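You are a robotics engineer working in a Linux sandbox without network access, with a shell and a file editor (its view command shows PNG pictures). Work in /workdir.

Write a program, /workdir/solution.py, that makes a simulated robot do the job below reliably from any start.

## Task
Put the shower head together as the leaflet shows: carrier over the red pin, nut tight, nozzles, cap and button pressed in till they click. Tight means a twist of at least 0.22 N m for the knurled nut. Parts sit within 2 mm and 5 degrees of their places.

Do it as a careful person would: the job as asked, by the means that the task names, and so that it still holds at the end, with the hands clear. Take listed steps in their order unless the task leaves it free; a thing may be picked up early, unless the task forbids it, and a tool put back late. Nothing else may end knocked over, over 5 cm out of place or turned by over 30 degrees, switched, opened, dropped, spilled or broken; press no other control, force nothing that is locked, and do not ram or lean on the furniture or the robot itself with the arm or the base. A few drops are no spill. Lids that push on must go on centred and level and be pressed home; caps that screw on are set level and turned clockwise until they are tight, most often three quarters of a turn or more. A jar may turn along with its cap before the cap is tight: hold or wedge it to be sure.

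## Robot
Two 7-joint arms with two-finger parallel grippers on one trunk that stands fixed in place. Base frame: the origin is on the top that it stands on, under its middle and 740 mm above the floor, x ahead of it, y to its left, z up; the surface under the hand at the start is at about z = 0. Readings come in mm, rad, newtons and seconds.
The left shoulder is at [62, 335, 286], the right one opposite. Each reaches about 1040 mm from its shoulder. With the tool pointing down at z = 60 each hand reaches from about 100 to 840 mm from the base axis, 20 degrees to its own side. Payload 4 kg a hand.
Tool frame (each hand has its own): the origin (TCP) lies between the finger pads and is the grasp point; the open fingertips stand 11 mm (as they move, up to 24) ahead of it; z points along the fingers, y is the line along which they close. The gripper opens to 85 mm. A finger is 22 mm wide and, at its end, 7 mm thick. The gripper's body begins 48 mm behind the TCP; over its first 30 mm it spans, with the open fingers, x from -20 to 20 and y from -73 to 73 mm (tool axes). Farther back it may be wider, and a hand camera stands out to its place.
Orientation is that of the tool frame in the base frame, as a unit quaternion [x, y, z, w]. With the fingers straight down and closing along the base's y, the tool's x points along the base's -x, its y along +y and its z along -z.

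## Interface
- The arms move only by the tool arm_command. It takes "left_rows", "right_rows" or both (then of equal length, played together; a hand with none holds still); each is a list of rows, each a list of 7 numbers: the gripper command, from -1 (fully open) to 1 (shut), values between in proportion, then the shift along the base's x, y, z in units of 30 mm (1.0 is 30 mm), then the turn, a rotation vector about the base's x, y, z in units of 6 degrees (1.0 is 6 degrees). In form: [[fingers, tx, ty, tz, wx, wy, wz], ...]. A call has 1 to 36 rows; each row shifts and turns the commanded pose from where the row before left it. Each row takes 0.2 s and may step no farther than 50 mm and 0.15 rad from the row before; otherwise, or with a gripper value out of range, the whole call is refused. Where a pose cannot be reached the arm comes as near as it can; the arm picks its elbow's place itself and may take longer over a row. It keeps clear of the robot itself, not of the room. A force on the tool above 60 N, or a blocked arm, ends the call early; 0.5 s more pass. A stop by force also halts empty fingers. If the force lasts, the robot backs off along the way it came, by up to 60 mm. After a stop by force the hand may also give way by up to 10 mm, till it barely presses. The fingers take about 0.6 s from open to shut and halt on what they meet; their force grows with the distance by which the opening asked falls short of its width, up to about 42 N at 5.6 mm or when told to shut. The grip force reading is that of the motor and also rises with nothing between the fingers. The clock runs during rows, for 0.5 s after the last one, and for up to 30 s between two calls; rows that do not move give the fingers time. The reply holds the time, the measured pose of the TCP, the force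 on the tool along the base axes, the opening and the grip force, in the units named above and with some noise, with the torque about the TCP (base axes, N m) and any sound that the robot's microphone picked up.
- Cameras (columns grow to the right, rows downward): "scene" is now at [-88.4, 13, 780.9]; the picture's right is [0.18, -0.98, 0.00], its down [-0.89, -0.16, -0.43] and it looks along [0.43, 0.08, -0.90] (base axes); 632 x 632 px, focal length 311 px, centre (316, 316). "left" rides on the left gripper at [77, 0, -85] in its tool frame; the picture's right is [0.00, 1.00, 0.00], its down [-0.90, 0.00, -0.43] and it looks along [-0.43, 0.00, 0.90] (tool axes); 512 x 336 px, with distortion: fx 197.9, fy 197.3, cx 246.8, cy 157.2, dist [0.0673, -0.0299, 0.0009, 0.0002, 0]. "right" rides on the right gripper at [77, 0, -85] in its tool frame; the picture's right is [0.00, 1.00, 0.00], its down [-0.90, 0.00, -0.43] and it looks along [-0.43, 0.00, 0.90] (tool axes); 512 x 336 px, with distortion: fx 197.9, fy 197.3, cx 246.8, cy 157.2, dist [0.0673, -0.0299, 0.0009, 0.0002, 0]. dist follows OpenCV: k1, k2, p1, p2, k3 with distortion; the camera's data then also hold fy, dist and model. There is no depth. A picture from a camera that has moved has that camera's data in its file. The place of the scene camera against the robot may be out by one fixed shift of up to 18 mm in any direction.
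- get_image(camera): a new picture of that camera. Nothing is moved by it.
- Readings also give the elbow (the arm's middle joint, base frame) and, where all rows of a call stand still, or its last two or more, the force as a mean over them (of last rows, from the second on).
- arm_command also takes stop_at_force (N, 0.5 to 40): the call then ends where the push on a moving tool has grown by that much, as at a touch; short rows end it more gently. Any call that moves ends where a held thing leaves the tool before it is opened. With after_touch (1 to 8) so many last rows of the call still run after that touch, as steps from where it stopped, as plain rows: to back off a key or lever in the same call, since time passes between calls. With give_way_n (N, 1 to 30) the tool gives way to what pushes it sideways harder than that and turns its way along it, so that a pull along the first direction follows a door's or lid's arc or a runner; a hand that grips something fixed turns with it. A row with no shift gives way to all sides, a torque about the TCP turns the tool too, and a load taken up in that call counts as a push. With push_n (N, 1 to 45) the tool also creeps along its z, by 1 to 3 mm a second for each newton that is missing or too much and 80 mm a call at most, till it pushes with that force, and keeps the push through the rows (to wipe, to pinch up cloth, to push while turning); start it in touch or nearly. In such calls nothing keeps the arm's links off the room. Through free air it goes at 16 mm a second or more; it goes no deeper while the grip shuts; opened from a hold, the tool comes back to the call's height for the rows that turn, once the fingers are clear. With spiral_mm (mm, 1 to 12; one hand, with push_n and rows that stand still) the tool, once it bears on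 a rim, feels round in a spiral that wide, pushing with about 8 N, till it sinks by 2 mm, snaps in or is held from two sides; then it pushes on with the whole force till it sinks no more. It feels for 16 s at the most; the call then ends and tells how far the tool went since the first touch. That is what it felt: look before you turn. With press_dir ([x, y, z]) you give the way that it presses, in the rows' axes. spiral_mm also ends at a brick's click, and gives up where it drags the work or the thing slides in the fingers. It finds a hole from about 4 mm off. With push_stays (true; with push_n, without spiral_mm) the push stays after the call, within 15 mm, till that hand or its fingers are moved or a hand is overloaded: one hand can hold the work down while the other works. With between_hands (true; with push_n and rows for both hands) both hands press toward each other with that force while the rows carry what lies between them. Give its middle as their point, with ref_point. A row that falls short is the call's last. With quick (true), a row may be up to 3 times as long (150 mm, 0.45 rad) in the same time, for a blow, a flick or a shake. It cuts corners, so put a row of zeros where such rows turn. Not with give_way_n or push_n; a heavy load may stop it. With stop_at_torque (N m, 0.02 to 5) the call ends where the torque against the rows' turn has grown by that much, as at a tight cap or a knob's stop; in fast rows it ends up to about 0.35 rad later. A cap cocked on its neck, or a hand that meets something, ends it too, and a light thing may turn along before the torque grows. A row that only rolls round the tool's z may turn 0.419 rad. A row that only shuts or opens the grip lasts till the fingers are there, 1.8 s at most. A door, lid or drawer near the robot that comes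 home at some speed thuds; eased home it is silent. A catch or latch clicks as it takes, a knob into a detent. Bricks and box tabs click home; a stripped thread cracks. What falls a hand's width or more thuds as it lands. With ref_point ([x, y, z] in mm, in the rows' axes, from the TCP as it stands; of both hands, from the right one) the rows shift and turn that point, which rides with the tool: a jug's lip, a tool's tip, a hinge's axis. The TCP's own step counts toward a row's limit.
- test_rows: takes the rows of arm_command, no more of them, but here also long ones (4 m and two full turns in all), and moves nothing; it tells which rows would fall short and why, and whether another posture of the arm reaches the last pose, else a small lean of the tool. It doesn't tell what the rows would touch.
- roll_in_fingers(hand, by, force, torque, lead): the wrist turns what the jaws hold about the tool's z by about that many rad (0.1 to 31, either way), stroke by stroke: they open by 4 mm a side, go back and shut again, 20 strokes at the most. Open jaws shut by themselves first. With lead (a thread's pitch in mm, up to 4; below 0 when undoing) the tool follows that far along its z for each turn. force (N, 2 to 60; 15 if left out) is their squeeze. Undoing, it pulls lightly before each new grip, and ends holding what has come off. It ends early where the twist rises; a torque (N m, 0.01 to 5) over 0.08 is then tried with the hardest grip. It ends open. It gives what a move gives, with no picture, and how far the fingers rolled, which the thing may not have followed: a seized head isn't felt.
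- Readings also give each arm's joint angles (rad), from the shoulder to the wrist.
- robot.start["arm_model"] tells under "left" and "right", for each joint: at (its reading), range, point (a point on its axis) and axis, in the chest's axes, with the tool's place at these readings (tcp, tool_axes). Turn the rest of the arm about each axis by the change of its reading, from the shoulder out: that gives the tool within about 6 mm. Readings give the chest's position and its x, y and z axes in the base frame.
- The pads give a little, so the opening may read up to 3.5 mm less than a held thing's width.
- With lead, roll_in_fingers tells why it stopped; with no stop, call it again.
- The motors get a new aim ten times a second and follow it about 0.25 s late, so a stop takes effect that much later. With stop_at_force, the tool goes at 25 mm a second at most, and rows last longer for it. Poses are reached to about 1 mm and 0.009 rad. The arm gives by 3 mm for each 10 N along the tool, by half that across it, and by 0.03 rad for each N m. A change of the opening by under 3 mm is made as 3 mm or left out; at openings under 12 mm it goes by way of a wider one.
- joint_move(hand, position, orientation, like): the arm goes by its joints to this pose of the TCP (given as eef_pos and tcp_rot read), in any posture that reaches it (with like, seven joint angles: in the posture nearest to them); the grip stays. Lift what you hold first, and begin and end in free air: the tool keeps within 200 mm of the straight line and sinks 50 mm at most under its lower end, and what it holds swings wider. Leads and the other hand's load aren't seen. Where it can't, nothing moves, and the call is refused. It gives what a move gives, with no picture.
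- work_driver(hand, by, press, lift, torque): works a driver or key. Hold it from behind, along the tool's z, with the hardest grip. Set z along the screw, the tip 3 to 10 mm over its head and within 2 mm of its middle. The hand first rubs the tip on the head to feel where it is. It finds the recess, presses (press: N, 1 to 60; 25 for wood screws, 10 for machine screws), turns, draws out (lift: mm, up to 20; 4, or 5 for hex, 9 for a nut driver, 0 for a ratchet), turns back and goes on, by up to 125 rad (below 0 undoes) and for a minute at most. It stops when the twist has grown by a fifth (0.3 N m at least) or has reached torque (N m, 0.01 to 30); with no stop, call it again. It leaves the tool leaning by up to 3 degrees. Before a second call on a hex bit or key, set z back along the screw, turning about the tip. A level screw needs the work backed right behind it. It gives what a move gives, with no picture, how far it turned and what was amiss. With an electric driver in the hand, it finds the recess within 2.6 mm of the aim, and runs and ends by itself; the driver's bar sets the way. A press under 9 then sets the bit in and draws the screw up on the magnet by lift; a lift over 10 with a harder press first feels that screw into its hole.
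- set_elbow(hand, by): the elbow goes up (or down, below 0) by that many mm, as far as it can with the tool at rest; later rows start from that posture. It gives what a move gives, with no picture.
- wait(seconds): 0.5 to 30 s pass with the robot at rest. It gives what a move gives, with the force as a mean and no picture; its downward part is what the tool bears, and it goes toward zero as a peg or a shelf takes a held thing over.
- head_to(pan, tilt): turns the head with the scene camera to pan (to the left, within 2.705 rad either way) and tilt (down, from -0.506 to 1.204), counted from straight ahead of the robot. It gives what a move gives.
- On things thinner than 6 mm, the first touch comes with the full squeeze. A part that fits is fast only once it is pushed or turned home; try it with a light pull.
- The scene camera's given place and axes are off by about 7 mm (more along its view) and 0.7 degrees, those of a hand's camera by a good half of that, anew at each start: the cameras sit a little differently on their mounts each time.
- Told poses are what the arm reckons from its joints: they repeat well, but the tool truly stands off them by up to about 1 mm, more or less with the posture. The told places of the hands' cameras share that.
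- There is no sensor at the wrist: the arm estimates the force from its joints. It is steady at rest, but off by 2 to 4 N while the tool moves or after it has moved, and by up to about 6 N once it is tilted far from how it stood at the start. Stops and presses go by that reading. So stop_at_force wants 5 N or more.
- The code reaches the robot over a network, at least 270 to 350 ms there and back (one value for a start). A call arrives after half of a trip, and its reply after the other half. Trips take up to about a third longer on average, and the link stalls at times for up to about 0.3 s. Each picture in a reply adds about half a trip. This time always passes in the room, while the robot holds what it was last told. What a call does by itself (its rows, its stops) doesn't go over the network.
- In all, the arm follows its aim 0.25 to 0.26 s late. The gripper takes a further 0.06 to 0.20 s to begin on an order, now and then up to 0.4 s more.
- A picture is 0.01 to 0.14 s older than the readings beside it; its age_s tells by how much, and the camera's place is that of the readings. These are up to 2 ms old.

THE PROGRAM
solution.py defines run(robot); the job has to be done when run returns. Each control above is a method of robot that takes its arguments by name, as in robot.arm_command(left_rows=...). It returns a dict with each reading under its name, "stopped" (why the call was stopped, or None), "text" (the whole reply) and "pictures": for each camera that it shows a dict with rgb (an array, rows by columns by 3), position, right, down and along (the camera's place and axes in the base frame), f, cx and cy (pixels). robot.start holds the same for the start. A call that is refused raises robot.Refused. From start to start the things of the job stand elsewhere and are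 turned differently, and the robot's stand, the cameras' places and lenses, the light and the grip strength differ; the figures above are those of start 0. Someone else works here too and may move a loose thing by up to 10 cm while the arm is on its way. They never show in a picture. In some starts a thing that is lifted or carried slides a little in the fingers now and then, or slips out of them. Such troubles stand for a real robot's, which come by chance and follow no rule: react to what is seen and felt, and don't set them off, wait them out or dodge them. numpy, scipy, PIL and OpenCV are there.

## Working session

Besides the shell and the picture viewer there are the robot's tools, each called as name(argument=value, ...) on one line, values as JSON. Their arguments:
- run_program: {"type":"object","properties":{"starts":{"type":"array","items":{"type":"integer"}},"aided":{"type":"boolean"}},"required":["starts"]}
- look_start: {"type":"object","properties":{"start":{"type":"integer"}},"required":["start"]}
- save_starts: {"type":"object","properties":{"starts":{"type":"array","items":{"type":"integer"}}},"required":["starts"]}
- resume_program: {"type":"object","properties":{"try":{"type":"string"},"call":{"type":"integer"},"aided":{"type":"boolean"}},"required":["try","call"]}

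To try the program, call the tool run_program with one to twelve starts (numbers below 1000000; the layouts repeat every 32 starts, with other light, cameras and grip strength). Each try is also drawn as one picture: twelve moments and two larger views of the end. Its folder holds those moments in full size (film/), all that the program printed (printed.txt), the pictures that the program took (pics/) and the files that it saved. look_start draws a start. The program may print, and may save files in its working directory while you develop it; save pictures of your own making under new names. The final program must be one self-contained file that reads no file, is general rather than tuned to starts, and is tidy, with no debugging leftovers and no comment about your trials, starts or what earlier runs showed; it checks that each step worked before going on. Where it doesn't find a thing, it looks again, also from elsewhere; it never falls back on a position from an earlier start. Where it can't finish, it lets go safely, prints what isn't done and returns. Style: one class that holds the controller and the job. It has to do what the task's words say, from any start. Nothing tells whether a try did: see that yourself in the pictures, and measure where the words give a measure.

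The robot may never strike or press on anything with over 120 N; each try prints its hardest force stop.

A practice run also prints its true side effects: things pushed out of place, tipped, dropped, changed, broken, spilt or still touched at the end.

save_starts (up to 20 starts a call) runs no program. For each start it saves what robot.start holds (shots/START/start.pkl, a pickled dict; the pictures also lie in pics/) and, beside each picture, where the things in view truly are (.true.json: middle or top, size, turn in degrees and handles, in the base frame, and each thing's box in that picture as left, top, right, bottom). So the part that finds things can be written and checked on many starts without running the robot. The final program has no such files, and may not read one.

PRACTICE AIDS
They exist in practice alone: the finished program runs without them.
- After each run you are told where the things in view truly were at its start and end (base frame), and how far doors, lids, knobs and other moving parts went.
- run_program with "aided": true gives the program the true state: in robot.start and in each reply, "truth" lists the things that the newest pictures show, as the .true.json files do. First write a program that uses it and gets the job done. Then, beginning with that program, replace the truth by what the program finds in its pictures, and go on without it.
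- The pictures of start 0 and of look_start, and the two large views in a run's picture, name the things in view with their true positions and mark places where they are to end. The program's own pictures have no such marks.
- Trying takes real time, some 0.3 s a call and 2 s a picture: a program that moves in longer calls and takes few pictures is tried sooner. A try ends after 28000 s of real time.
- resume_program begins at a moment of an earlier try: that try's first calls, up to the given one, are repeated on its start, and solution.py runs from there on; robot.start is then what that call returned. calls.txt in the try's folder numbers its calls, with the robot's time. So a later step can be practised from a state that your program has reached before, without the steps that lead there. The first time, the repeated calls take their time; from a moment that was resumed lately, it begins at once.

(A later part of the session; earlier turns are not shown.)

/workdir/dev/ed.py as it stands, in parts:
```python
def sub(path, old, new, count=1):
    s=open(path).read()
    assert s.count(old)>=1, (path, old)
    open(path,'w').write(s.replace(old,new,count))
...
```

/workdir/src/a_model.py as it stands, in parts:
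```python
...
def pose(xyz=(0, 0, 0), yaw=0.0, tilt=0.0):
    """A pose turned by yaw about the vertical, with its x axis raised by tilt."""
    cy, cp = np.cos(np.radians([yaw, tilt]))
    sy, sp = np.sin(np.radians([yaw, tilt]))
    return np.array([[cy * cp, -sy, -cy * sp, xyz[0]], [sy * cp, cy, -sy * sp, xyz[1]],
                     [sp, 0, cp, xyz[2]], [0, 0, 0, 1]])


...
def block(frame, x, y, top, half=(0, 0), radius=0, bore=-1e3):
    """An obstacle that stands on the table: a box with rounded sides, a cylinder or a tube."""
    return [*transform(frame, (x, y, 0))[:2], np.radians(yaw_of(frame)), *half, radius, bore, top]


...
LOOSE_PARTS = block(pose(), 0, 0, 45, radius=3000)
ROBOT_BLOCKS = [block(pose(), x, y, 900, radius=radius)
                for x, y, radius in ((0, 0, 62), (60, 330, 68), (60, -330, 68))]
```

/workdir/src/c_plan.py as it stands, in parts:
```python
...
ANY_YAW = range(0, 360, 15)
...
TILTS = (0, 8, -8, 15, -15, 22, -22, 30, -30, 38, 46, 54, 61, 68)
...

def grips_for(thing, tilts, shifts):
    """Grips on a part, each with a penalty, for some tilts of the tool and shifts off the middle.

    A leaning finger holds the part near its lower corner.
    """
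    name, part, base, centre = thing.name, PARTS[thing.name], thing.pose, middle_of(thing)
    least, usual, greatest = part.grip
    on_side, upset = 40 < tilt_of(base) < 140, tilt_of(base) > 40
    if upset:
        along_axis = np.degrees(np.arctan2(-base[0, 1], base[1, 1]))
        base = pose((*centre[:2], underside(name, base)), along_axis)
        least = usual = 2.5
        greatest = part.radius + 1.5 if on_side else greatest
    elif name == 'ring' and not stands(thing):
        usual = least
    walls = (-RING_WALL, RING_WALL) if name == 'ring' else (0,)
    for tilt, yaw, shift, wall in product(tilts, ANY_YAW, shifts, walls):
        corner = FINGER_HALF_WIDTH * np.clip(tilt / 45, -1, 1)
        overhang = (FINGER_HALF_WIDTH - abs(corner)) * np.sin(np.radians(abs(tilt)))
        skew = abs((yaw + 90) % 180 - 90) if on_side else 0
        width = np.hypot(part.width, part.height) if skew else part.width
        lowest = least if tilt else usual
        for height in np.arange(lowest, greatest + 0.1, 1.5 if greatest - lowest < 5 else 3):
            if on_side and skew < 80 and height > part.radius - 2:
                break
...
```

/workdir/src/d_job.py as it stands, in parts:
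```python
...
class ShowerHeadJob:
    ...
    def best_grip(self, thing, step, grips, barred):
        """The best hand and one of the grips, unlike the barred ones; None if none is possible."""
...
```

```bash
cd /workdir && sed -n 1,380p src/d_job.py
```

```text
# ---------------------------------------------------------------------------------- the job

class ShowerHeadJob:
    """Controls the robot and does the job. A step that goes wrong raises RuntimeError."""

    def __init__(self, robot):
        self.robot = robot
        self.state = robot.start
        self.hand = 'left'
        self.aim = {}
        self.opening = dict.fromkeys(SHOULDERS, FULL_OPENING)
        self.mount = {camera: np.zeros(6) for camera in ('scene', *SHOULDERS)}
        self.body = {}
        self.carrier = pose((0, 0, COLLAR_TOP))
        self.leaflet = None
        self.fixtures = []
        self.ring_rest = []
        self.nooks = []
        self.things = []
        self.fitted = []
        self.remaining = list(STEPS)
        self.upset = {}
        self.held = None
        self.hold = None
        self.clicked = False
        self.popped = 0
        self.marks = {}
        self.misjudged = []
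        self.absent = []

    # ------------------------------------------------------------------------------ motion

    def call(self, control, **arguments):
        before = self.tool()
        self.state = getattr(self.robot, control)(**arguments)
        heard = ' '.join(line for line in self.state['text'].splitlines()
                         if line.startswith('heard'))
        self.clicked |= 'snap' in heard or 'click' in heard
        self.popped += heard.count('pop')
        if self.held and (self.reading('gripper_width') < PARTS[self.held].width / 3
                          or 'left the tool' in (self.state['stopped'] or '')):
            self.upset[self.held] = ((0.25 * before + 0.75 * self.tool()) @ self.hold)[:3, 3]
            self.held, self.aim[self.hand] = None, self.tool()
            raise RuntimeError('it slipped out of the fingers')

    def reading(self, name):
        return self.state[f'{self.hand}_{name}']

    def tool(self):
        frame = pose(self.reading('eef_pos'))
        frame[:3, :3] = Rotation.from_quat(self.reading('tcp_rot')).as_matrix()
        return frame

    def is_at(self, target):
        return not self.state['stopped'] and norm(self.tool()[:3, 3] - target[:3, 3]) < 3

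    def is_near(self, target, reach):
        tool = self.tool()
        return distance(tool, target) < reach and norm(turn_between(tool, target)) < 20

    def play(self, steps, **options):
        """Runs rows, each a shift and a rotation vector, with the working hand."""
        fingers = max(1 - 2 * self.opening[self.hand] / FULL_OPENING, -1)
        rows = [[fingers, *(np.divide(step, (30, 30, 30, 6, 6, 6)).tolist())] for step in steps]
        self.call('arm_command', **{f'{self.hand}_rows': rows}, **options)

    def move(self, target, stride=35, **options):
        """Goes straight to a pose; tells whether the tool got there."""
        aim = self.aim[self.hand]
        way, turn = target[:3, 3] - aim[:3, 3], turn_between(aim, target)
        count = int(np.clip(np.ceil(max(norm(way) / stride, norm(turn) / 7)), 1, 36))
        self.play([np.append(way, turn) / count] * count, **options)
        short = self.state['stopped'] or 'out of reach' in self.state['text']
        there = not short and self.is_at(target)
        self.aim[self.hand] = target if there else self.tool()
        return there

    def lift(self, height, **options):
        """Goes straight up or down. After a push, the arm falls short at the first go upward."""
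        target = raised(self.aim[self.hand], height)
        if not self.move(target, **options) and height > 0 and not self.state['stopped']:
            self.move(target, **options)

    def push(self, force, **options):
        self.play([np.zeros(6)] * (2 if options else 8), push_n=force, **options)
        self.aim[self.hand] = self.tool()

    def swing(self, target, angles):
        """One joint move; tells whether the robot took it on."""
        try:
            self.call('joint_move', hand=self.hand, position=target[:3, 3].tolist(),
                      orientation=Rotation.from_matrix(target[:3, :3]).as_quat().tolist(),
                      like=angles.tolist())
        except self.robot.Refused:
            return False
        self.aim[self.hand] = target if self.is_at(target) else self.tool()
        return True

    def travel(self, target):
        """Goes by the joints to a pose, in an arc over the work; tells whether it got there."""
        goal, points = posture(self.hand, target), hand_points(self.opening[self.hand])
        if goal is None:
            return False
        if self.held:
            points = np.vstack([points, transform(self.hold, outer_points(self.held))])
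        blocks = [LOOSE_PARTS, *self.fixtures]
        blocks += [block(body, 0, 0, 90, radius=75) for body in self.body.values()]
        for _ in range(5):
            start = np.array(self.reading('joint angles'))
            rise = rise_between(self.hand, start, goal, points, blocks)
            if not rise and self.swing(target, goal):
                return self.is_at(target)
            top = summit(start, goal, max(rise, 0.12))
            if not any(self.swing(tool_at(self.hand, angles), angles)
                       for angles in (top, (start + top) / 2)) or self.state['stopped']:
                break
        return False

    def set_fingers(self, opening):
        if opening != self.opening[self.hand]:
            self.opening[self.hand] = opening
            self.play([np.zeros(6)])

    def rise(self):
        """Lifts the tool straight out of the work, then back to the height for travel."""
        if self.tool()[2, 3] < HOVER - 5:
            hover = hover_over(self.aim[self.hand])
            self.lift(25, stride=9)
            if hover[2, 3] > self.aim[self.hand][2, 3] + 1:
                self.move(hover)

    def park(self):
        """Takes the working hand up and aside; tells whether it got there."""
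        self.rise()
        high = pose((500, SHOULDERS[self.hand][1], 600), tilt=40) @ DOWN
        if norm(self.tool()[:3, 3] - high[:3, 3]) < 10 or self.travel(high):
            return True
        self.lift(200)
        return self.travel(high)

    def use(self, hand):
        if hand != self.hand and not self.park():
            raise RuntimeError(f'the {self.hand} arm cannot get out of the way')
        self.hand = hand

    # ------------------------------------------------------------------------------ looking

    def look(self, camera=None):
        camera = camera or self.hand
        picture = self.robot.get_image(camera=camera)['pictures'][camera]
        view = make_view(picture, self.mount[camera])
        if camera == self.hand:
            hide_fingers(view, self.tool(), self.reading('gripper_width'))
        return view

    def look_at(self, spot, offsets, back):
        """Pictures of a spot by a hand's camera, from that far beside it and back from it."""
        points, blocks = hand_points(FULL_OPENING), self.obstacles()
        hands = sorted(SHOULDERS, key=lambda hand: hand != self.hand)
        for tilt, turn, hand in product((0, 20, 40, 55), (0, 45, -45, 90, -90, 140, -140), hands):
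            frame = pose((*spot[:2], 0), heading(hand, spot) + turn)
            tools = [hover_over(frame @ pose((-x, y, 0), 0, tilt) @ DOWN @ pose((0, 0, -back)))
                     for x, y in offsets]
            tools = [tool for tool in tools if pose_cost(hand, [tool], points, blocks) < 40]
            if len(tools) > len(offsets) / 2:
                self.use(hand)
                self.set_fingers(FULL_OPENING)
                return [self.look() for tool in tools if self.travel(tool)]
        return []

    def look_across(self, spot):
        """Up to two pictures of a spot from low down, which show a part's profile."""
        points, blocks, views = hand_points(FULL_OPENING), self.obstacles(), []
        for turn in (0, 75, -75, 140, -140):
            tool = pose(spot, heading(self.hand, spot) + turn, 40) @ DOWN @ pose((0, 0, -100))
            way = [tool, raised(tool, 25), hover_over(tool)]
            if (len(views) < 2 and pose_cost(self.hand, way, points, blocks) < 12
                    and self.travel(way[2]) and self.move(tool)):
                views.append(self.look())
            self.rise()
        return views

    def take_stock(self, view, centre=None, reach=None):
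        """Brings the list of loose parts up to date with a picture; gives those seen in it."""
        if centre is None:
            centre, reach = view.camera[:3, 3], 1.15 * view.camera[2, 3]
        names = {step.name for step in self.remaining}
        seen = [thing for thing in detect_parts(view, centre, reach, names)
                if clearance(thing.pose[None, :3, 3], self.fixtures + ROBOT_BLOCKS) > 0
                and not any(thing.name == other.name and distance(thing.pose, other.pose) < 20
                            for other in self.absent)]

        def outdated(thing):
            part = PARTS[thing.name]
            spots = transform(thing.pose, loop(part.radius * 0.9, part.band[2]))
            gone = (shows(labels_at(view, spots), TABLE).mean() > 0.9
                    and norm(thing.pose[:2, 3] - centre[:2]) < reach - 25)
            return gone or any(distance(thing.pose, other.pose) < 22
                               or thing.name == other.name and 'nozzle' not in thing.name
                               and thing.name != 'cap' for other in seen)

        self.things = [thing for thing in self.things if not outdated(thing)] + seen
        return seen

    def survey(self):
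        """Finds the body, calibrates the cameras on it, then finds the leaflet and the parts."""
        for self.hand in SHOULDERS:
            self.aim[self.hand] = self.tool()
            self.lift(max(380 - self.tool()[2, 3], 0))
        for self.hand in SHOULDERS:
            self.park()
        scene, rough = self.find_body()
        views = [self.calibrate('right', rough), self.calibrate('left', self.body['right'])]
        body = self.body['left']
        error = body[:3, 3] - detect_body(scene, body[:3, 3], 80)[0][:3, 3]
        self.mount['scene'][:3] = error @ scene.camera[:3, :3]
        scene = scene._replace(camera=scene.camera @ nudge(self.mount['scene']))
        self.leaflet, _ = match_pattern(scene, leaflet_pattern(), body @ pose((265, 0, 0)),
                                        (70, 250), 18)
        self.fixtures = body_blocks(body) + leaflet_blocks(self.leaflet)
        self.nooks = [*transform(body, lattice((0, 140), 0, 20)),
                      *transform(self.leaflet, lattice(-70, (-150, 0, 150), 0))]
        self.take_stock(scene, body[:3, 3], 650)
        for view in views:
            self.take_stock(view)

    def find_body(self):
        for pan in (None, 0.0, 0.6, -0.6):
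            if pan is not None:
                self.call('head_to', pan=pan, tilt=1.0)
            scene = self.look('scene')
            body, fit = detect_body(scene, (500, 0), 500)
            if fit > 0.6:
                return scene, body
        raise RuntimeError('the body was not found')

    def calibrate(self, hand, rough):
        """Measures a hand camera's mount and the body's pose from views all round the body."""
        self.use(hand)
        self.set_fingers(FULL_OPENING)
        centre, ahead = rough[:3, 3], heading(hand, rough[:3, 3])
        views, guesses = [], []
        for turn, back, side, z in ((0, 35, 0, 215), (-130, 40, 0, 125), (-65, 10, 30, 150),
                                    (0, 45, 0, 115), (65, 10, -30, 150), (130, 40, 0, 125)):
            if self.travel(pose(centre, ahead + turn) @ pose((-back, side, z)) @ DOWN):
                views.append(self.look())
                guesses.append(detect_body(views[-1], centre, 60))
                centre = max(guesses, key=lambda guess: guess[1])[0][:3, 3]
        if len(views) < 4:
            raise RuntimeError(f'the {hand} hand cannot look at the body')
        body = max(guesses, key=lambda guess: guess[1])[0]
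        body[:3, 3] = np.median([guess[0][:3, 3] for guess in guesses], axis=0)
        body = turn_to_pin(views, body)

        def scene(numbers):
            frame = body @ pose((*numbers[6:8], 0), numbers[8])
            return [(view._replace(camera=view.camera @ nudge(numbers)), frame) for view in views]

        numbers, quality = fit_edges(scene, BODY_OUTLINE, [(70, 40)],
                                     np.array([8, 8, 8, 1, 1, 1, 8, 8, 3.0]),
                                     (10, 7, 5, 3, 2, 1.5))
        if quality < 0.5:
            raise RuntimeError(f'the {hand} camera cannot be calibrated on the body')
        self.mount[hand] = numbers[:6]
        view, self.body[hand] = scene(numbers)[0]
        return view

    def known(self, name):
        return [thing for thing in self.things if thing.name == name]

    def forget(self, thing):
        self.things = [other for other in self.things if other is not thing]

    def note(self, thing):
        """Enters a part in the list, instead of what was thought to lie in its place."""
        self.things = [other for other in self.things
                       if norm(middle_of(other) - middle_of(thing)) > 12] + [thing]
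        return thing

    def find(self, name):
        """A loose part of that name. Where one is missing, looks for it from further places."""
        wanted = sum(step.name == name for step in self.remaining) if name in self.upset else 1
        if len(self.known(name)) < wanted:
            for _ in self.search(name):
                if len(self.known(name)) >= wanted:
                    break
        if not self.known(name):
            raise RuntimeError(f'no {name} was found')
        return max(self.known(name),
                   key=lambda thing: thing.score - distance(thing.pose, self.tool()) / 2000)

    def search(self, name):
        """Looks for a part in one place after another, and yields after each."""
        def scan(spot):
            for view in self.look_at(spot, [(30, 0)], 280):
                self.take_stock(view)

        body = self.body[self.hand]
        fell_at = [self.upset[name]] if name in self.upset else []
        for spot in fell_at:
            yield scan(spot)
            if not self.absent:
                yield self.inspect(name, [spot, *self.nooks[:2]], 105, least_fit=0.6)
        self.park()
        yield self.take_stock(self.look('scene'), body[:3, 3], 650)
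        for y, x in product((-250, 0, 250, -450, 450), (80, -120)):
            yield scan(transform(body, (x, y, 0)))
        spots = [*fell_at, *self.nooks, *map(middle_of, self.absent + self.things)]
        self.upset[name] = spots[0]
        yield self.inspect(name, spots, 105)

    def inspect(self, name, spots, reach, before=None, least_fit=0.42):
        """Finds how a part lies near one of the spots, on the table or on other things."""
        self.forget(before)
        others = self.fitted + [other for other in self.things if other.name in (name, *DISCS)]
        seat = Thing(name, self.seat(self.hand, self.remaining[0]), 0)
        sheet = block(self.leaflet, 510, 0, 2000, half=(500, 215))
        setting = Setting(sum(map(part_blocks, others), [sheet, *self.fixtures, *self.ring_rest]),
                          middle_of(seat), [other for other in others if other.name == name],
                          self.misjudged + self.absent)
        thing = Thing(name, None, least_fit, reach < 50)
        for index, spot in enumerate(spots):
            if thing.score < 0.8 and all(norm((spot - other)[:2]) > 40 for other in spots[:index]):
                views = self.look_at(spot, [(77, 0), (30, 90), (-40, 0), (30, -90)], 60)
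                frame, fit = find_lie(views, name, spot, reach, setting) if views else (None, 0)
                thing = thing._replace(pose=frame, score=fit) if fit > thing.score else thing
        if thing.pose is None:
            return None
        if thing.inspected and name not in DISCS:
            views += self.look_across(middle_of(thing))
            thing = thing._replace(pose=find_lie(views, name, middle_of(thing), 10, setting)[0])
        axis = thing.pose[:3, 2]
        if before is not None and max(abs(axis[2]), abs(before.pose[2, 2])) < 0.3:
            thing = turned_over(thing) if axis @ before.pose[:3, 2] < 0 else thing
        elif not PARTS[name].profile and axis[2] < 0:
            thing = turned_over(thing)
        return self.note(thing._replace(score=thing.score + 2))

    # ------------------------------------------------------------------------------ planning

    def obstacles(self, but=None):
        things = [thing for thing in self.things + self.fitted if thing is not but]
        return sum(map(part_blocks, things), self.fixtures + self.ring_rest + ROBOT_BLOCKS)

    def seat(self, hand, step, yaw=0):
        carrier = self.carrier if step.on_carrier else pose()
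        return self.body[hand] @ carrier @ pose(step.place, yaw)

    def plan_seat(self, hand, step, hold):
        """The cost and the pose of the handiest way to set a held part in its place."""
        body = self.body[hand]
        blocks = leaflet_blocks(self.leaflet) + ROBOT_BLOCKS
        if step.name == 'ring':
            blocks = blocks + [block(body, *PIN, 56, radius=12)]
        points = hand_points(PARTS[step.name].width + 4)
        options = []
        for seat in (self.seat(hand, step, yaw) for yaw in step.yaws):
            tool = seat @ inv(hold)
            options.append((pose_cost(hand, [tool, hover_over(tool)], points, blocks), seat))
        return min(options, key=lambda option: option[0])

    def best_grip(self, thing, step, grips, barred):
        """The best hand and one of the grips, unlike the barred ones; None if none is possible."""
        blocks, least, best = self.obstacles(but=thing), np.inf, None
        for (penalty, grip), hand in product(sorted(grips, key=lambda pair: pair[0]), SHOULDERS):
            if penalty > least:
                break
            way = [grip.tool, raised(grip.tool, 22), hover_over(grip.tool)]
            way += [viewpoint(grip.tool)] * stands(thing)
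            turn = norm(turn_between(self.tool(), grip.tool))
            cost = (penalty + pose_cost(hand, way, hand_points(grip.opening), blocks)
                    + (min(turn / 10, 2) if hand == self.hand else 6)
                    + 150 * sum(hand == other and norm(turn_between(tool, grip.tool)) < 20
                                for other, tool in barred))
            if cost < least and (not grip.final
                                 or self.plan_seat(hand, step, grip.hold)[0] < np.inf):
                least, best = cost, (hand, grip)
        return best

    def plan_grip(self, thing, step, barred):
```

```bash
cd /workdir && sed -n 380,720p src/d_job.py
```

```text
    def plan_grip(self, thing, step, barred):
        """The hand and the grip for a part; off its middle only where there is no other room."""
        for tilts, shifts in ((TILTS, (0,)), (TILTS[:5], (-8, 8))):
            best = self.best_grip(thing, step, grips_for(thing, tilts, shifts), barred)
            if best:
                return best
        self.forget(thing)
        self.misjudged.append(thing)
        raise RuntimeError(f'the {thing.name} cannot be reached')

    def free_spots(self, radius):
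        """Places on the bare table, each with a penalty for being cramped or awkward to reach."""
        scene, blocks = self.look('scene'), self.obstacles()
        area = np.vstack([loop(10, 0), loop(radius + 25, 0)])
        spots = lattice(np.arange(-240, 241, 30), np.arange(-420, 421, 30), 0)
        for spot in transform(self.body[self.hand], spots):
            gap = clearance(spot[None], blocks) - radius
            awkward = abs(norm((spot - SHOULDERS[self.hand])[:2]) - 490)
            bare = shows(labels_at(scene, area + spot), TABLE).mean() > 0.98
            if gap > 20 and awkward < 190 and bare:
                yield spot, max(60 - gap, 0) / 2 + max(awkward - 50, 0) / 8

    def plan_rests(self):
        """Tool poses that set the held part on the table, with the part's pose; the best first."""
        name, part = self.held, PARTS[self.held]
        blocks, points, options = self.obstacles(), hand_points(part.width + 13), []
        own_yaw = yaw_of(inv(self.hold)) if len(part.holes) else 0
        for (spot, cramped), (tilt, penalty), turn in product(
                self.free_spots(part.radius), rests_for(name, self.hold, (-39, 69)).items(),
                (0, -25, 25, -60, 60, -90, 90, 120, -120, 180)):
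            yaw = heading(self.hand, spot) + turn - own_yaw
            tool = on_table(name, spot, yaw, tilt) @ inv(self.hold)
            tool = raised(tool, max(-transform(tool, hand_points(part.width))[:, 2].min(), 0))
            cost = (pose_cost(self.hand, [raised(tool, 1.5), hover_over(tool)], points, blocks)
                    + cramped + penalty + distance(tool, self.tool()) / 100
                    + norm(turn_between(self.tool(), tool)) / 20)
            if cost < np.inf:
                options.append((cost, tool, on_table(name, spot, yaw, tilt * (abs(tilt) > 40))))
        return [option[1:] for option in sorted(options, key=lambda option: option[0])]

    # ------------------------------------------------------------------------------ handling

    def approach(self, step, barred):
        """Finds a part, looks at it closely and brings the open fingers over it."""
        thing, measured = self.find(step.name), False
        if step.name in self.upset and not thing.inspected:
            thing = self.inspect(step.name, [middle_of(thing)], 35, thing) or self.miss(thing)
        for _ in range(8):
            hand, grip = self.plan_grip(thing, step, barred)
            place = viewpoint(grip.tool) if stands(thing) else hover_over(grip.tool)
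            there = measured and hand == self.hand and self.is_near(place, 30)
            self.use(hand)
            self.set_fingers(grip.opening)
            if there or self.travel(place):
                if stands(thing) and not there:
                    thing, measured = self.measure(thing), True
                    continue
                if self.move(hover_over(grip.tool)) and self.move(raised(grip.tool, 22), stride=25):
                    if not (grip.final and self.stands_on_its_head(thing)):
                        return thing, grip
                    thing = self.note(turned_over(thing))
                    self.rise()
                    continue
            barred.append((hand, grip.tool))
            self.rise()
        raise RuntimeError(f'the hand did not get to the {step.name}')

    def miss(self, thing):
        """Gives up a place where a part was thought to be."""
        self.forget(thing)
        self.absent.append(thing)
        raise RuntimeError(f'the {thing.name} is not where it was seen')

    def measure(self, thing):
        """The standing part as the hand's camera now shows it."""
        name, view = thing.name, self.look()
        seen = [other for other in self.take_stock(view) if other.name == name]
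        self.forget(thing)
        if thing.inspected and colour_share(view, name, thing.pose, TABLE) < 0.5:
            seen = [thing]
        if not seen:
            self.miss(thing)
        nearest = min(seen, key=lambda other: distance(other.pose, thing.pose))
        frame, quality = locate(view, name, nearest.pose)
        if quality < (0.6 if name in DISCS else 0.35) and name not in self.upset:
            self.upset[name] = middle_of(nearest)
            raise RuntimeError(f'the {name} does not seem to stand flat')
        if frame[2, 3] > 1 and not self.ring_rest:
            rest, _ = match_pattern(view, rest_pattern(), raised(frame, -REST_HEIGHT), (1, 1), 90)
            self.ring_rest = rest_blocks(rest)
            self.nooks.append(rest[:3, 3])
        return self.note(nearest._replace(pose=frame))

    def stands_on_its_head(self, thing):
        """Looks closely at a standing part: whether a fall has left its plain end on top."""
        if thing.name not in MARKS:
            return False
        view, key = self.look(), (self.hand, thing.name)
        if colour_share(view, thing.name, thing.pose, TABLE) > 0.5:
            raise RuntimeError(f'the {thing.name} has moved')
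        mark = marking(view, thing.name, locate(view, thing.name, thing.pose)[0])
        if thing.name not in self.upset:
            self.marks[key] = mark
            return False
        return mark < np.sqrt(PLAIN * self.marks.get(key, MARKS[thing.name][2]))

    def pick(self, step, barred):
        """Grips a part and lifts it; tells whether it can go to its place in this grip."""
        part = PARTS[step.name]
        thing, grip = self.approach(step, barred)
        thing = self.note(thing._replace(score=2.0, inspected=False))
        # The ring is so thin that the fingertips have to touch the table if it lies there.
        sink = 1.5 if step.name == 'ring' and thing.pose[2, 3] < 1 else 0
        if not self.move(raised(grip.tool, -sink), stop_at_force=14):
            if self.tool()[2, 3] > grip.tool[2, 3] + 2:
                barred.append((self.hand, grip.tool))
                self.misjudged.append(thing)
                raise RuntimeError(f'the fingers met something beside the {step.name}')
            self.lift(1.5)
        self.set_fingers(0)
        width = self.reading('gripper_width')
        least, most = ((part.width - 3.5, part.width + 2.5) if stands(thing)
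                       else (min(part.width, part.height) / 2, grip.opening - 2.5))
        if not least < width < most:
            self.set_fingers(grip.opening)
            if stands(thing) and width > 10:
                self.miss(thing)
            barred.append((self.hand, grip.tool))
            self.misjudged.append(thing)
            raise RuntimeError(f'the fingers did not get the {step.name}')
        self.forget(thing)
        self.held, self.misjudged, self.absent = step.name, [], []
        offset = grip.tool[:3, :3].T @ (grip.tool - self.tool())[:3, 3]
        self.hold = pose(offset * (1, 0, 1)) @ grip.hold
        self.rise()
        return grip.final

    def measure_hold(self):
        """Measures how the ring, the carrier or the spray face lies in the fingers."""
        part, view, tool = PARTS[self.held], self.look(), self.tool()
        frame, quality = fit_held(view, self.held, tool, self.hold)
        if quality < 0.5:
            raise RuntimeError(f'the {self.held} does not lie well in the fingers')
        self.hold = frame

    def release(self, margin):
        """Opens the fingers by a margin."""
        self.held = None
        self.set_fingers(self.reading('gripper_width') + margin)

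    def put_down(self):
        """Sets the held part on a free piece of table, as nearly upright as its grip allows."""
        for tool, rest in self.plan_rests()[:20]:
            if self.travel(hover_over(tool)):
                self.move(raised(tool, 25))
                self.move(raised(tool, 8), stride=10)
                self.move(raised(tool, -0.3), stop_at_force=10)
                self.note(Thing(self.held, rest, 2.0))
                self.release(13)
                return self.rise()
        self.move(raised(self.aim[self.hand], -underside(self.held, self.tool() @ self.hold)),
                  stop_at_force=10)
        self.upset[self.held] = (self.tool() @ self.hold)[:3, 3]
        self.release(13)
        self.rise()

    def height_over(self, seat):
        return (self.tool() @ self.hold)[2, 3] - seat[2, 3]

    def insert(self, step):
        """Carries the held part over its place, sets it in and lets go of it."""
        for measured in (False, True) if step.name in DISCS else (True,):
            cost, seat = self.plan_seat(self.hand, step, self.hold)
            target = seat @ inv(self.hold)
            go_to = self.move if self.is_near(target, 40) else self.travel
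            if cost == np.inf or not go_to(hover_over(target)):
                raise RuntimeError(f'the hand cannot bring the {step.name} to its place')
            if not measured:
                self.measure_hold()
        if not (self.move(raised(target, step.entry + 9))
                and self.move(raised(target, step.entry + 3), stride=8)):
            raise RuntimeError(f'the {step.name} met something over its place')
        self.clicked = False
        if step.name == 'ring':
            lowest = transform(target, hand_points(PARTS['ring'].width))[:, 2].min()
            self.move(raised(target, COLLAR_TOP - lowest), stride=4)
        elif step.name == 'nut':
            self.screw_on(seat)
        else:
            self.set_in(step, seat)
            if step.name in DISCS:
                self.square_up(step, seat)
        if self.held:
            self.release(6.5)
        try:
            if step.clicks and not (self.clicked or self.press(step, seat)):
                raise RuntimeError(f'the {step.name} did not click')
            self.rise()
            if not step.clicks and step.name != 'nut':
                self.check_seat(step, seat)
        except RuntimeError:
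            self.upset[step.name] = seat[:3, 3]
            raise
        self.fitted.append(Thing(step.name, seat, 0))

    def set_in(self, step, seat):
        """Lowers the held part into its place, feeling for the hole if it meets a rim."""
        def inside(leeway=0.0):
            greatest = step.entry - 2.5 if step.clicks else 1.5
            return self.clicked or self.height_over(seat) < greatest + leeway

        pressed_later = step.name in ('cap', 'button')
        self.move(raised(seat @ inv(self.hold), 1.2 if pressed_later else -0.5), stop_at_force=11)
        if not inside():
            self.push(12, spiral_mm=3)
            in_a_hole = 'it sank' in (self.state['stopped'] or '')
            if not inside(SLIDE if in_a_hole else 0):
                raise RuntimeError(f'the {step.name} did not go into its place')
        if step.clicks and not pressed_later and not self.clicked:
            self.push(25)
            self.lift(0.5)

    def square_up(self, step, seat):
        """Turns a seated carrier or spray face back if it has turned in the fingers."""
        part = PARTS[step.name]
        frame, quality = fit_pose(self.look(), np.vstack([part.rim, part.holes]), seat,
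                                  (2, 2, 0, 0, 0, 3), part.hubs)
        error = yaw_of(inv(seat) @ frame)
        if quality > 0.6 and 1.3 < abs(error) < 6:
            back = seat @ pose((0, 0, 0.3), -error) @ inv(seat)
            self.move(back @ self.tool(), stop_at_force=10)

    def press(self, step, seat):
        """Presses a part home with the shut fingertips; tells whether it clicked."""
        height = PARTS[step.name].height + fingertip(0)
        top = pose(seat[:3, 3] + (0, 0, height), yaw_of(self.tool())) @ DOWN
        self.lift(top[2, 3] + step.entry + 6 - self.tool()[2, 3], stride=9)
        self.set_fingers(0)
        self.move(raised(top, step.entry + 3))
        self.move(top, stop_at_force=11)
        for force in (28, 42):
            if not self.clicked and self.tool()[2, 3] > top[2, 3] - 2:
                self.push(force)
        return self.clicked

    def secure(self):
        """Presses the push fits again if one of them was heard to come loose."""
        for step, thing in zip(STEPS, self.fitted):
            above = pose((*thing.pose[:2, 3], HOVER + 10), heading(self.hand, thing.pose[:3, 3]))
            if self.popped and step.clicks and self.travel(above @ DOWN):
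                self.clicked = False
                self.popped -= self.press(step, thing.pose)
                self.rise()

    def roll(self, by, **options):
        """Turns the nut in the fingers, following its thread; gives the angle (rad)."""
        self.call('roll_in_fingers', hand=self.hand, by=by, force=30,
                  lead=THREAD_PITCH if by > 0 else -THREAD_PITCH, **options)
        self.opening[self.hand], self.aim[self.hand] = self.reading('gripper_width'), self.tool()
        return self.state['fingers rolled']

    def screw_on(self, seat):
        """Sets the nut on the stud and turns it till it is tight; takes it off if it binds."""
        self.lift(-4.5, stop_at_force=10)
        self.held, turned = None, 0
        for _ in range(3):
            turned += self.roll(30, torque=NUT_TORQUE)
            if 'twist' in (self.state['stopped'] or ''):
                if turned > LEAST_NUT_TURN:
                    return
                break
        self.upset['nut'] = seat[:3, 3]
        for _ in range(3):
            self.roll(-30)
            if self.reading('gripper_width') < PARTS['nut'].width + 2:
                self.held, self.opening[self.hand] = 'nut', 0
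                break
        raise RuntimeError('the nut did not get tight')

    def check_seat(self, step, seat):
        """Looks whether a part that gives no sign of its own has stayed in its place."""
        part, view = PARTS[step.name], self.look()
        spread = (2, 2, 1.5, 1.5, 1.5, 3) if step.name in DISCS else (2, 2, 0, 0, 0, 0)
        outline = np.vstack([part.rim, *part.holes])
        frame, quality = fit_pose(view, outline, seat, spread, part.hubs,
                                  (4, 2.5, 1.5) if step.name in DISCS else (2, 1.5))
        share = colour_share(view, step.name, frame, part.colour)
        if (min(quality, share) < (0.55 if step.name in DISCS else 0.3)
                or norm(frame[:3, 3] - seat[:3, 3]) > 3.5):
            raise RuntimeError(f'the {step.name} does not lie in its place')
        if step.name == 'carrier':
            frame, _ = fit_pose(view, outline, seat, (2, 2, 0, 0, 0, 3), part.hubs)
            self.carrier = inv(self.body[self.hand]) @ frame

    def recover(self):
        """Gets the hand free after a mishap, with what it holds set down."""
        for _ in range(2):
            try:
                self.rise()
                if self.held:
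                    self.upset.setdefault(self.held, self.tool()[:3, 3])
                    self.put_down()
                return
            except (RuntimeError, self.robot.Refused) as trouble:
                print(f'While getting free: {trouble}')

    def do_step(self, step):
        barred, troubles = [], 0
        for _ in range(24):
            try:
                self.secure()
                if self.pick(step, barred):
                    return self.insert(step)
                self.put_down()
                barred.clear()
            except (RuntimeError, self.robot.Refused) as trouble:
                print(f'{step.name}: {trouble}')
                self.recover()
                troubles += 1
                if troubles == 8:
                    break
        raise RuntimeError(f'the {step.name} could not be fitted')

    def run(self):
        try:
            self.survey()
            while self.remaining:
                self.do_step(self.remaining[0])
                self.remaining.pop(0)
            self.secure()
            print('A push fit may be loose.' if self.popped else 'The shower head is put together.')
        except (RuntimeError, self.robot.Refused) as trouble:
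            print(f'Stopped: {trouble}. Not done:', ', '.join(step.name for step in self.remaining))
        if not self.park():
            print(f'The {self.hand} arm could not be moved out of the way.')


def run(robot):
    ShowerHeadJob(robot).run()
```

View /workdir/dev/foot.png

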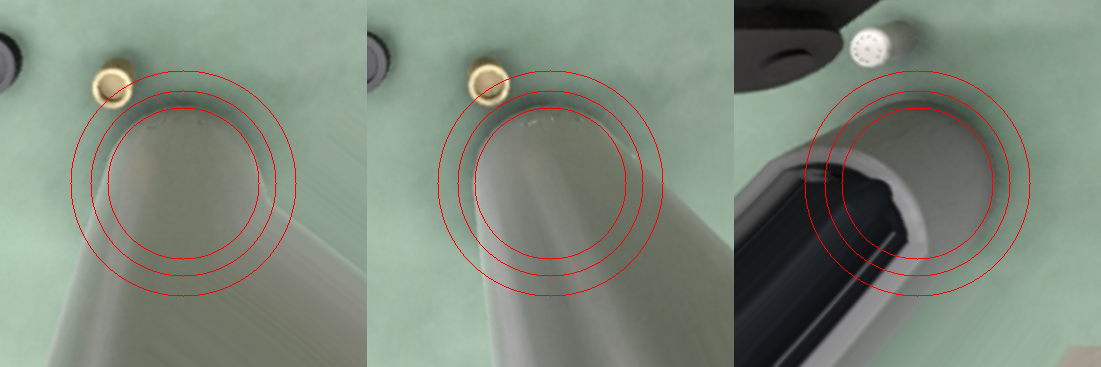

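```bash
cd /workdir && cp -r src src_v5 && cat dev/ed.py dev/wrap.py dev/x_foot.py && ls dev && ls runs 2>/dev/null | tail -8; ls
```

```text
def sub(path, old, new, count=1):
    s=open(path).read()
    assert s.count(old)>=1, (path, old)
    open(path,'w').write(s.replace(old,new,count))
def between(path, first, after, new):
    s=open(path).read(); a=s.index(first); b=s.index(after,a) if after else len(s)
    open(path,'w').write(s[:a]+new+s[b:])
A,B,C,D=('/workdir/src/'+n for n in ('a_model.py','b_vision.py','c_plan.py','d_job.py')); W='/workdir/dev/wrap.py'


# ==== development wrapper (not part of the final program)
import pickle as _pk, time as _tm, traceback as _tb
np.set_printoptions(suppress=True, precision=1, linewidth=200)
_LOG = []; _VIEWS = []; _J = [None]; _N = [0]; _ODD = [None]
def _log(*a):
    _LOG.append(' '.join(str(x) for x in a))
_print = print
def print(*a):
    _log('PRINT', *a); _print(f'[{_J[0].state["t"]:.0f}s c{_N[0]}]', *a)
def _p6(T): return np.r_[T[:3, 3], yaw_of(T), np.degrees(np.arccos(np.clip(abs(T[2, 2]), 0, 1)))]
class _Robot:
    def __init__(s, r): s._r = r; s.start = r.start; s.Refused = r.Refused
    def __getattr__(s, name):
        def f(**kw):
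            j = _J[0]; h = j.hand; _N[0] += 1
            try: out = getattr(s._r, name)(**kw)
            except s.Refused as e:
                _log(f'  c{_N[0]} {name} REFUSED', str(e)[:200], np.array(kw.get('position', 0)), np.array(kw.get('like', 0)).round(2).tolist()); raise
            if name == 'get_image':
                cam = kw['camera']; p = out['pictures'][cam]
                _VIEWS.append(dict(n=_N[0], cam=cam, pic={k: v for k, v in p.items() if k != 'rgb'}, png=cv2.imencode('.png', np.asarray(p['rgb']))[1], tool=j.tool(), w=j.reading('gripper_width'), mount=j.mount[cam].copy(), held=j.held, hold=None if j.hold is None else j.hold.copy(), body=j.body.get(h), by=_tb.extract_stack()[-3 if 0 else -1].name, stack=[x.name for x in _tb.extract_stack()[-8:]], truth=out.get('truth')))
                _log(f'  c{_N[0]} look {cam} #{len(_VIEWS) - 1}')
                _TN = {'water filter':'filter','flow limiter':'limiter','sealing ring':'ring','nozzle carrier':'carrier','knurled nut':'nut','trim cap':'cap','mode button':'button'}
                tr = out.get('truth') or []
                if j.held and cam != 'scene':
                    c = transform(j.tool() @ j.hold, (0, 0, PARTS[j.held].height / 2))
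                    m = [t for t in tr if _TN.get(t['name'], t['name']) == j.held and norm(t['centre'] - c) < 30]
                    if m:
                        m = min(m, key=lambda t: norm(t['centre'] - c)); _log('    true', *((m['centre'] - c) @ j.tool()[:3, :3]).round(1), m['tilt'])
                odd = [f"{t['name']}{t['centre']}/{t['tilt']}" for t in tr if t.get('tilt', 0) > 20]
                if odd and odd != _ODD[0]: _log('    odd', *odd); _ODD[0] = odd
                return out
            if name == 'test_rows':
                _log(f'  c{_N[0]} test_rows', {k: v for k, v in out.items() if k != 'pictures'}); return out
            extra = [x[:160] for x in out['text'].split('\n') if not x.startswith(('left_', 'right_', 't:', 'chest', 'head pan', 'left joints', 'right joints', 'stopped in', 'stops so'))]
            opt = {k: v for k, v in kw.items() if not k.endswith('_rows') and k not in ('hand', 'position', 'orientation', 'like')}
            T = pose(out[h + '_eef_pos']); T[:3, :3] = Rotation.from_quat(out[h + '_tcp_rot']).as_matrix()
            _log(f'  c{_N[0]} {out["t"]:.0f}s {h[0]} {name[:5]}', opt or '', _p6(T), 'F', np.array(out[h + '_contact_force']).round().astype(int), 'w', out[h + '_gripper_width'], ('q %s' % np.array(out[h + '_joint angles'])) if name != 'arm_command' else '', ('STOP ' + out['stopped'][:80]) if out['stopped'] else '', extra or '')
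            return out
        return f
def _trace(name):
    orig = getattr(ShowerHeadJob, name)
    def f(self, *a, **k):
        _log(name, *[x if isinstance(x, str) else getattr(x, 'name', '') for x in a[:1]])
        return orig(self, *a, **k)
    setattr(ShowerHeadJob, name, f)
for _n in ('do_step', 'pick', 'insert', 'put_down', 'press', 'park', 'measure_hold', 'check_seat', 'recover', 'calibrate', 'inspect', 'look_at', 'screw_on', 'drag_out', *EXTRA_TRACE):
    if hasattr(ShowerHeadJob, _n): _trace(_n)
_fit = fit_edges
def fit_edges(scene, outline, hubs, spread, reaches):
    n, q = _fit(scene, outline, hubs, spread, reaches); _log('    fit', np.array2string(n, precision=2), f'q{q:.2f}'); return n, q
_ts = ShowerHeadJob.take_stock
def _take(self, *a, **k):
    r = _ts(self, *a, **k); _log('    seen', ' '.join(f'{t.name[:4]}({t.pose[0, 3]:.0f},{t.pose[1, 3]:.0f})' for t in r), 'known', len(self.things)); return r
ShowerHeadJob.take_stock = _take
_mv = ShowerHeadJob.move
def _move(self, target, *a, **k):
    r = _mv(self, target, *a, **k); _LOG[-1] += ' err ' + str(self.tool()[:3, 3] - target[:3, 3]); return r
ShowerHeadJob.move = _move
_ho = ShowerHeadJob.height_over
def _hov(self, *a):
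    r = _ho(self, *a); _log(f'    height_over {r:.2f}'); return r
ShowerHeadJob.height_over = _hov
_INSP = []; _FITS = []
_TN = {'water filter':'filter','flow limiter':'limiter','sealing ring':'ring','nozzle carrier':'carrier','knurled nut':'nut','trim cap':'cap','mode button':'button'}
_bl = best_lie
def best_lie(*a, **k):
    r = _bl(*a, **k); _FITS.append(round(float(r[1]), 2)); return r
_fl = find_lie
def find_lie(views, name, centre, reach, taken, *a):
    _FITS.clear(); r, fit = _fl(views, name, centre, reach, taken, *a); idx = list(range(len(_VIEWS) - len(views), len(_VIEWS)))
    _INSP.append(dict(name=name, centre=centre, reach=reach, setting=(taken.blocks, taken.seat, [tuple(t) for t in taken.misjudged]), twins=[tuple(t) for t in taken.twins], idx=idx))
    c = centre if r is None else transform(r, (0, 0, PARTS[name].height / 2))
    tr = [t for i in idx for t in (_VIEWS[i]['truth'] or []) if _TN.get(t['name'], t['name']) == name]
    t = min(tr, key=lambda t: norm(t['centre'] - c)) if tr else None
    _log(f'    lie #{len(_INSP) - 1}', _FITS, 'none' if r is None else f'{c.round().astype(int)} tilt {tilt_of(r):.0f}', '' if t is None else f"true {(t['centre'] - c).round().astype(int)} tilt {t['tilt']}")
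    return r, fit
_mk = marking
def marking(view, name, frame):
    r = _mk(view, name, frame); c = frame[:3, 3]
    tr = [t for t in (_VIEWS[-1]['truth'] or []) if _TN.get(t['name'], t['name']) == name and norm(t['centre'] - c) < 30]
    _VIEWS[-1]['mark'] = (name, frame); _log(f'    mark {name} {r:.3f}', tr[0]['tilt'] if tr else ''); return r
_rb = rise_between
def rise_between(*a):
    r = _rb(*a)
    if r: _log('    arc', r)
    return r
def run(robot):
    j = ShowerHeadJob(_Robot(robot)); _J[0] = j; t0 = _tm.process_time()
    try:
        MAIN(j)
    finally:
        _print(f'sim {j.state["t"]:.0f}s calls {_N[0]} pics {len(_VIEWS)} cpu {_tm.process_time() - t0:.0f}s')
        open('log.txt', 'w').write('\n'.join(_LOG) + '\n'); _pk.dump(_VIEWS, open('views.pkl', 'wb')); _pk.dump(_INSP, open('insp.pkl', 'wb'))

def MAIN(job):
    for job.hand in SHOULDERS:
        job.aim[job.hand] = job.tool(); job.lift(max(380 - job.tool()[2, 3], 0))
    for job.hand in SHOULDERS: job.park()
    for hand, foot, direction, tilt in (('left', (60, -330), 32, 46), ('left', (60, -330), 60, 38), ('right', (60, -330), 32, 46), ('right', (60, -330), 0, 54),
                                  ('left', (0, 0), 10, 46), ('left', (0, 0), 60, 38), ('left', (0, 0), 90, 30)):
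        job.use(hand); job.set_fingers(35)
        def at(r): return pose((*(np.array(foot) + polar(r, direction)[:2]), 40), direction + 180, tilt) @ DOWN @ pose((11, 0, -24))
        if not job.travel(hover_over(at(110))):
            print(hand, foot, direction, tilt, 'no travel', posture(hand, at(110))); continue
        job.move(at(110)); res = []
        for r in (90, 80, 72, 66, 60, 54):
            way = at(r)[:3, 3] - at(110)[:3, 3]; fingers = 1 - 70 / 85
            out = job.robot.test_rows(**{f'{hand}_rows': [[fingers, *(way / 60).tolist(), 0, 0, 0]] * 2})
            res.append((r, out['text'][:110] if r in (90, 54) or 'short' in out['text'] else 'ok'))
        print(hand, foot, direction, tilt, res)
        job.rise()
    job.park()
base.py
base26.png
build.sh
col.py
drop.sh
e0.npy
e_left.npy
e_right.npy
ed.py
ends46.png
ends47.png
final_042.py
final_047.py
first_ok.py
foot.png
geo.py
hstat.py
kin_test.py
lib.py
m1.py
m2.py
m3.py
m4.py
ringstat.py
show.sh
slides.py
summ.py
t_blob.py
t_det.py
t_foot.py
t_hand.py
t_held.py
t_lie.py
t_orange.py
t_prof.py
t_rest.py
t_scene.py
t_seat.py
t_seat2.py
t_seat3.py
v_ends.py
v_hold.py
v_insp.py
v_run.py
wrap.py
x_drop.py
x_flip.py
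x_foot.py
x_lean.py
x_look.py
x_nook.py
x_rest.py
x_ring.py
x_ring2.py
x_small.py
x_turn.py
047_start28
047_start29
047_start30
047_start31
048_start23
049_start23
050_start26
051_start15
dev
pics
runs
shots
solution.py
src
src_v1
src_v2
src_v3
src_v4
src_v5
start0
v
```

```bash
cd /workdir && python3 - <<'EOF'
exec(open('dev/ed.py').read())
sub(A, """ROBOT_BLOCKS = [block(pose(), x, y, 900, radius=radius)
                for x, y, radius in ((0, 0, 62), (60, 330, 68), (60, -330, 68))]
""", """FEET = ((0, 0), (60, 330), (60, -330))
ROBOT_BLOCKS = [block(pose(), x, y, 900, radius=55) for x, y in FEET]
""")
sub(D, "for tilts, shifts in ((TILTS, (0,)), (TILTS[:5], (-8, 8))):\n            best = self.best_grip(thing, step, grips_for(thing, tilts, shifts), barred)",
       "for shifts in ((0,), (-8, 8)):\n            best = self.best_grip(thing, step, grips_for(thing, shifts), barred)")
sub(C, "def grips_for(thing, tilts, shifts):\n    \"\"\"Grips on a part, each with a penalty, for some tilts of the tool and shifts off the middle.",
       "def grips_for(thing, shifts):\n    \"\"\"Grips on a part, each with a penalty, for some shifts of the tool off its middle.")
sub(C, "product(tilts, ANY_YAW, shifts, walls)", "product(TILTS, ANY_YAW, shifts, walls)")
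EOF
grep -n "grips_for" src/*.py dev/x_*.py dev/t_*.py; cat dev/x_drop.py; cat dev/x_nook.py | head -60; cat runs/047_start26/printed.txt | head -40
```

```text
src/c_plan.py:67:def grips_for(thing, shifts):
src/d_job.py:383:            best = self.best_grip(thing, step, grips_for(thing, shifts), barred)
def MAIN(job):
    rng = np.random.default_rng(int(abs(job.state['left_eef_pos'][0]) * 10) + SEED)
    insert = job.insert; done = set()
    def dropping(step):
        k = len(job.remaining)
        if k in done or (ONLY and step.name not in ONLY) or (k in (9, 6) and SKIP):
            return insert(step)
        done.add(k)
        body = job.body[job.hand]
        if MODE == 'table':
            way = (body - job.tool())[:3, 3] * (1, 1, 0); d = norm(way); way /= d
            far = np.clip(d - (190 if step.name in DISCS else 130), 0, 200) * rng.uniform(0.3, 1)
            job.move(pose(way * far) @ job.aim[job.hand]); speed = 20 if far > 0 else -20
        else:
            cost, seat = job.plan_seat(job.hand, step, job.hold); T = hover_over(seat @ inv(job.hold))
            a = rng.uniform(0, 360); way = np.array(polar(1, a)); speed = rng.uniform(0, 15)
            job.travel(pose(-way * rng.uniform(10, 110 if step.name in DISCS else 70)) @ T)
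        name = job.held; job.held = None; where = (job.tool() @ job.hold)[:3, 3]
        f = 1 - 2 * (job.reading('gripper_width') + 14) / 85; s = (way * speed / 30).tolist()
        job.call('arm_command', **{job.hand + '_rows': [[1, *s, 0, 0, 0]] + [[f, *s, 0, 0, 0]] * 3})
        job.opening[job.hand] = job.reading('gripper_width'); job.aim[job.hand] = job.tool()
        job.upset[name] = where + way * speed * 3
        raise RuntimeError('DROP')
    job.insert = dropping
    job.survey()
    while job.remaining:
        try: job.do_step(job.remaining[0])
        except RuntimeError as e:
            print('GAVE UP', e)
            if job.remaining[0].name in ('carrier', 'spray face'): break
        job.remaining.pop(0)
    job.park()
def MAIN(job):
    rng = np.random.default_rng(int(abs(job.state['left_eef_pos'][0]) * 10) + SEED)
    insert = job.insert; done = set()
    def dropping(step):
        k = len(job.remaining)
        if k in done or step.name not in ONLY or k in (9, 8, 6, 5):
            return insert(step)
        done.add(k); part = PARTS[step.name]; where = (job.tool() @ job.hold)[:3, 3]
        kind = ONLY[step.name]; L = job.nooks[2:5]; along = (L[2] - L[0]) / 300; ahead = np.cross(along, (0, 0, 1))
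        for _ in range(200):
            if kind == 'leaflet': spot = L[1] + along * rng.uniform(-200, 200) + ahead * (70 - part.radius - 4)
            elif kind == 'rest': spot = job.nooks[5] * (1, 1, 0) + polar(rng.uniform(20, 60), rng.uniform(0, 360))
            elif kind == 'plate': spot = transform(job.body[job.hand], (-82 - part.radius, rng.uniform(-70, 70), 0))
            elif kind == 'handle': spot = transform(job.body[job.hand], (rng.uniform(95, 140), rng.choice([-1, 1]) * (18 + part.radius), 0))
            else:
                t = job.things[rng.integers(len(job.things))]; spot = t.pose[:3, 3] * (1, 1, 0) + polar(PARTS[t.name].radius + part.radius + 3, rng.uniform(0, 360))
            T = pose(spot + (0, 0, 14 if kind in ('rest', 'thing') else 5), rng.uniform(0, 360)) @ inv(job.hold)
            if pose_cost(job.hand, [T, hover_over(T)], hand_points(part.width + 7), job.obstacles()) < 60 and job.travel(hover_over(T)): break
        else: return insert(step)
        job.move(raised(T, 20)); job.move(T, stop_at_force=10); name = job.held; job.release(6); job.rise()
        job.upset[name] = where
        raise RuntimeError('DROP ' + kind)
    job.insert = dropping
    job.survey()
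    while job.remaining:
        try: job.do_step(job.remaining[0])
        except RuntimeError as e:
            print('GAVE UP', e)
            if job.remaining[0].name in ('carrier', 'spray face'): break
        job.remaining.pop(0)
    job.park()
filter: it slipped out of the fingers
filter: the filter cannot be reached
filter: the filter cannot be reached
filter: the filter cannot be reached
filter: the filter cannot be reached
filter: the filter cannot be reached
filter: the filter cannot be reached
filter: the filter cannot be reached
Stopped: the filter could not be fitted. Not done: filter, limiter, ring, carrier, rain nozzle, rain nozzle, rain nozzle, jet nozzle, jet nozzle, jet nozzle, spray face, nut, cap, button
```

```bash
cd /workdir && cat runs/047_start23/printed.txt; ls runs/047_start23; grep -n -i "pop\|force\b.*stop\|60 N" runs/047_start23/calls.txt | head -20; head -5 runs/047_start23/calls.txt
```

```text
carrier: it slipped out of the fingers
rain nozzle: it slipped out of the fingers
rain nozzle: it slipped out of the fingers
A push fit may be loose.
calls.txt
film
film.png
pics
printed.txt
solution.py
1 0.9 s arm_command
2 1.9 s arm_command
3 9.9 s joint_move
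4 17.7 s joint_move
5 18.1 s get_image
```

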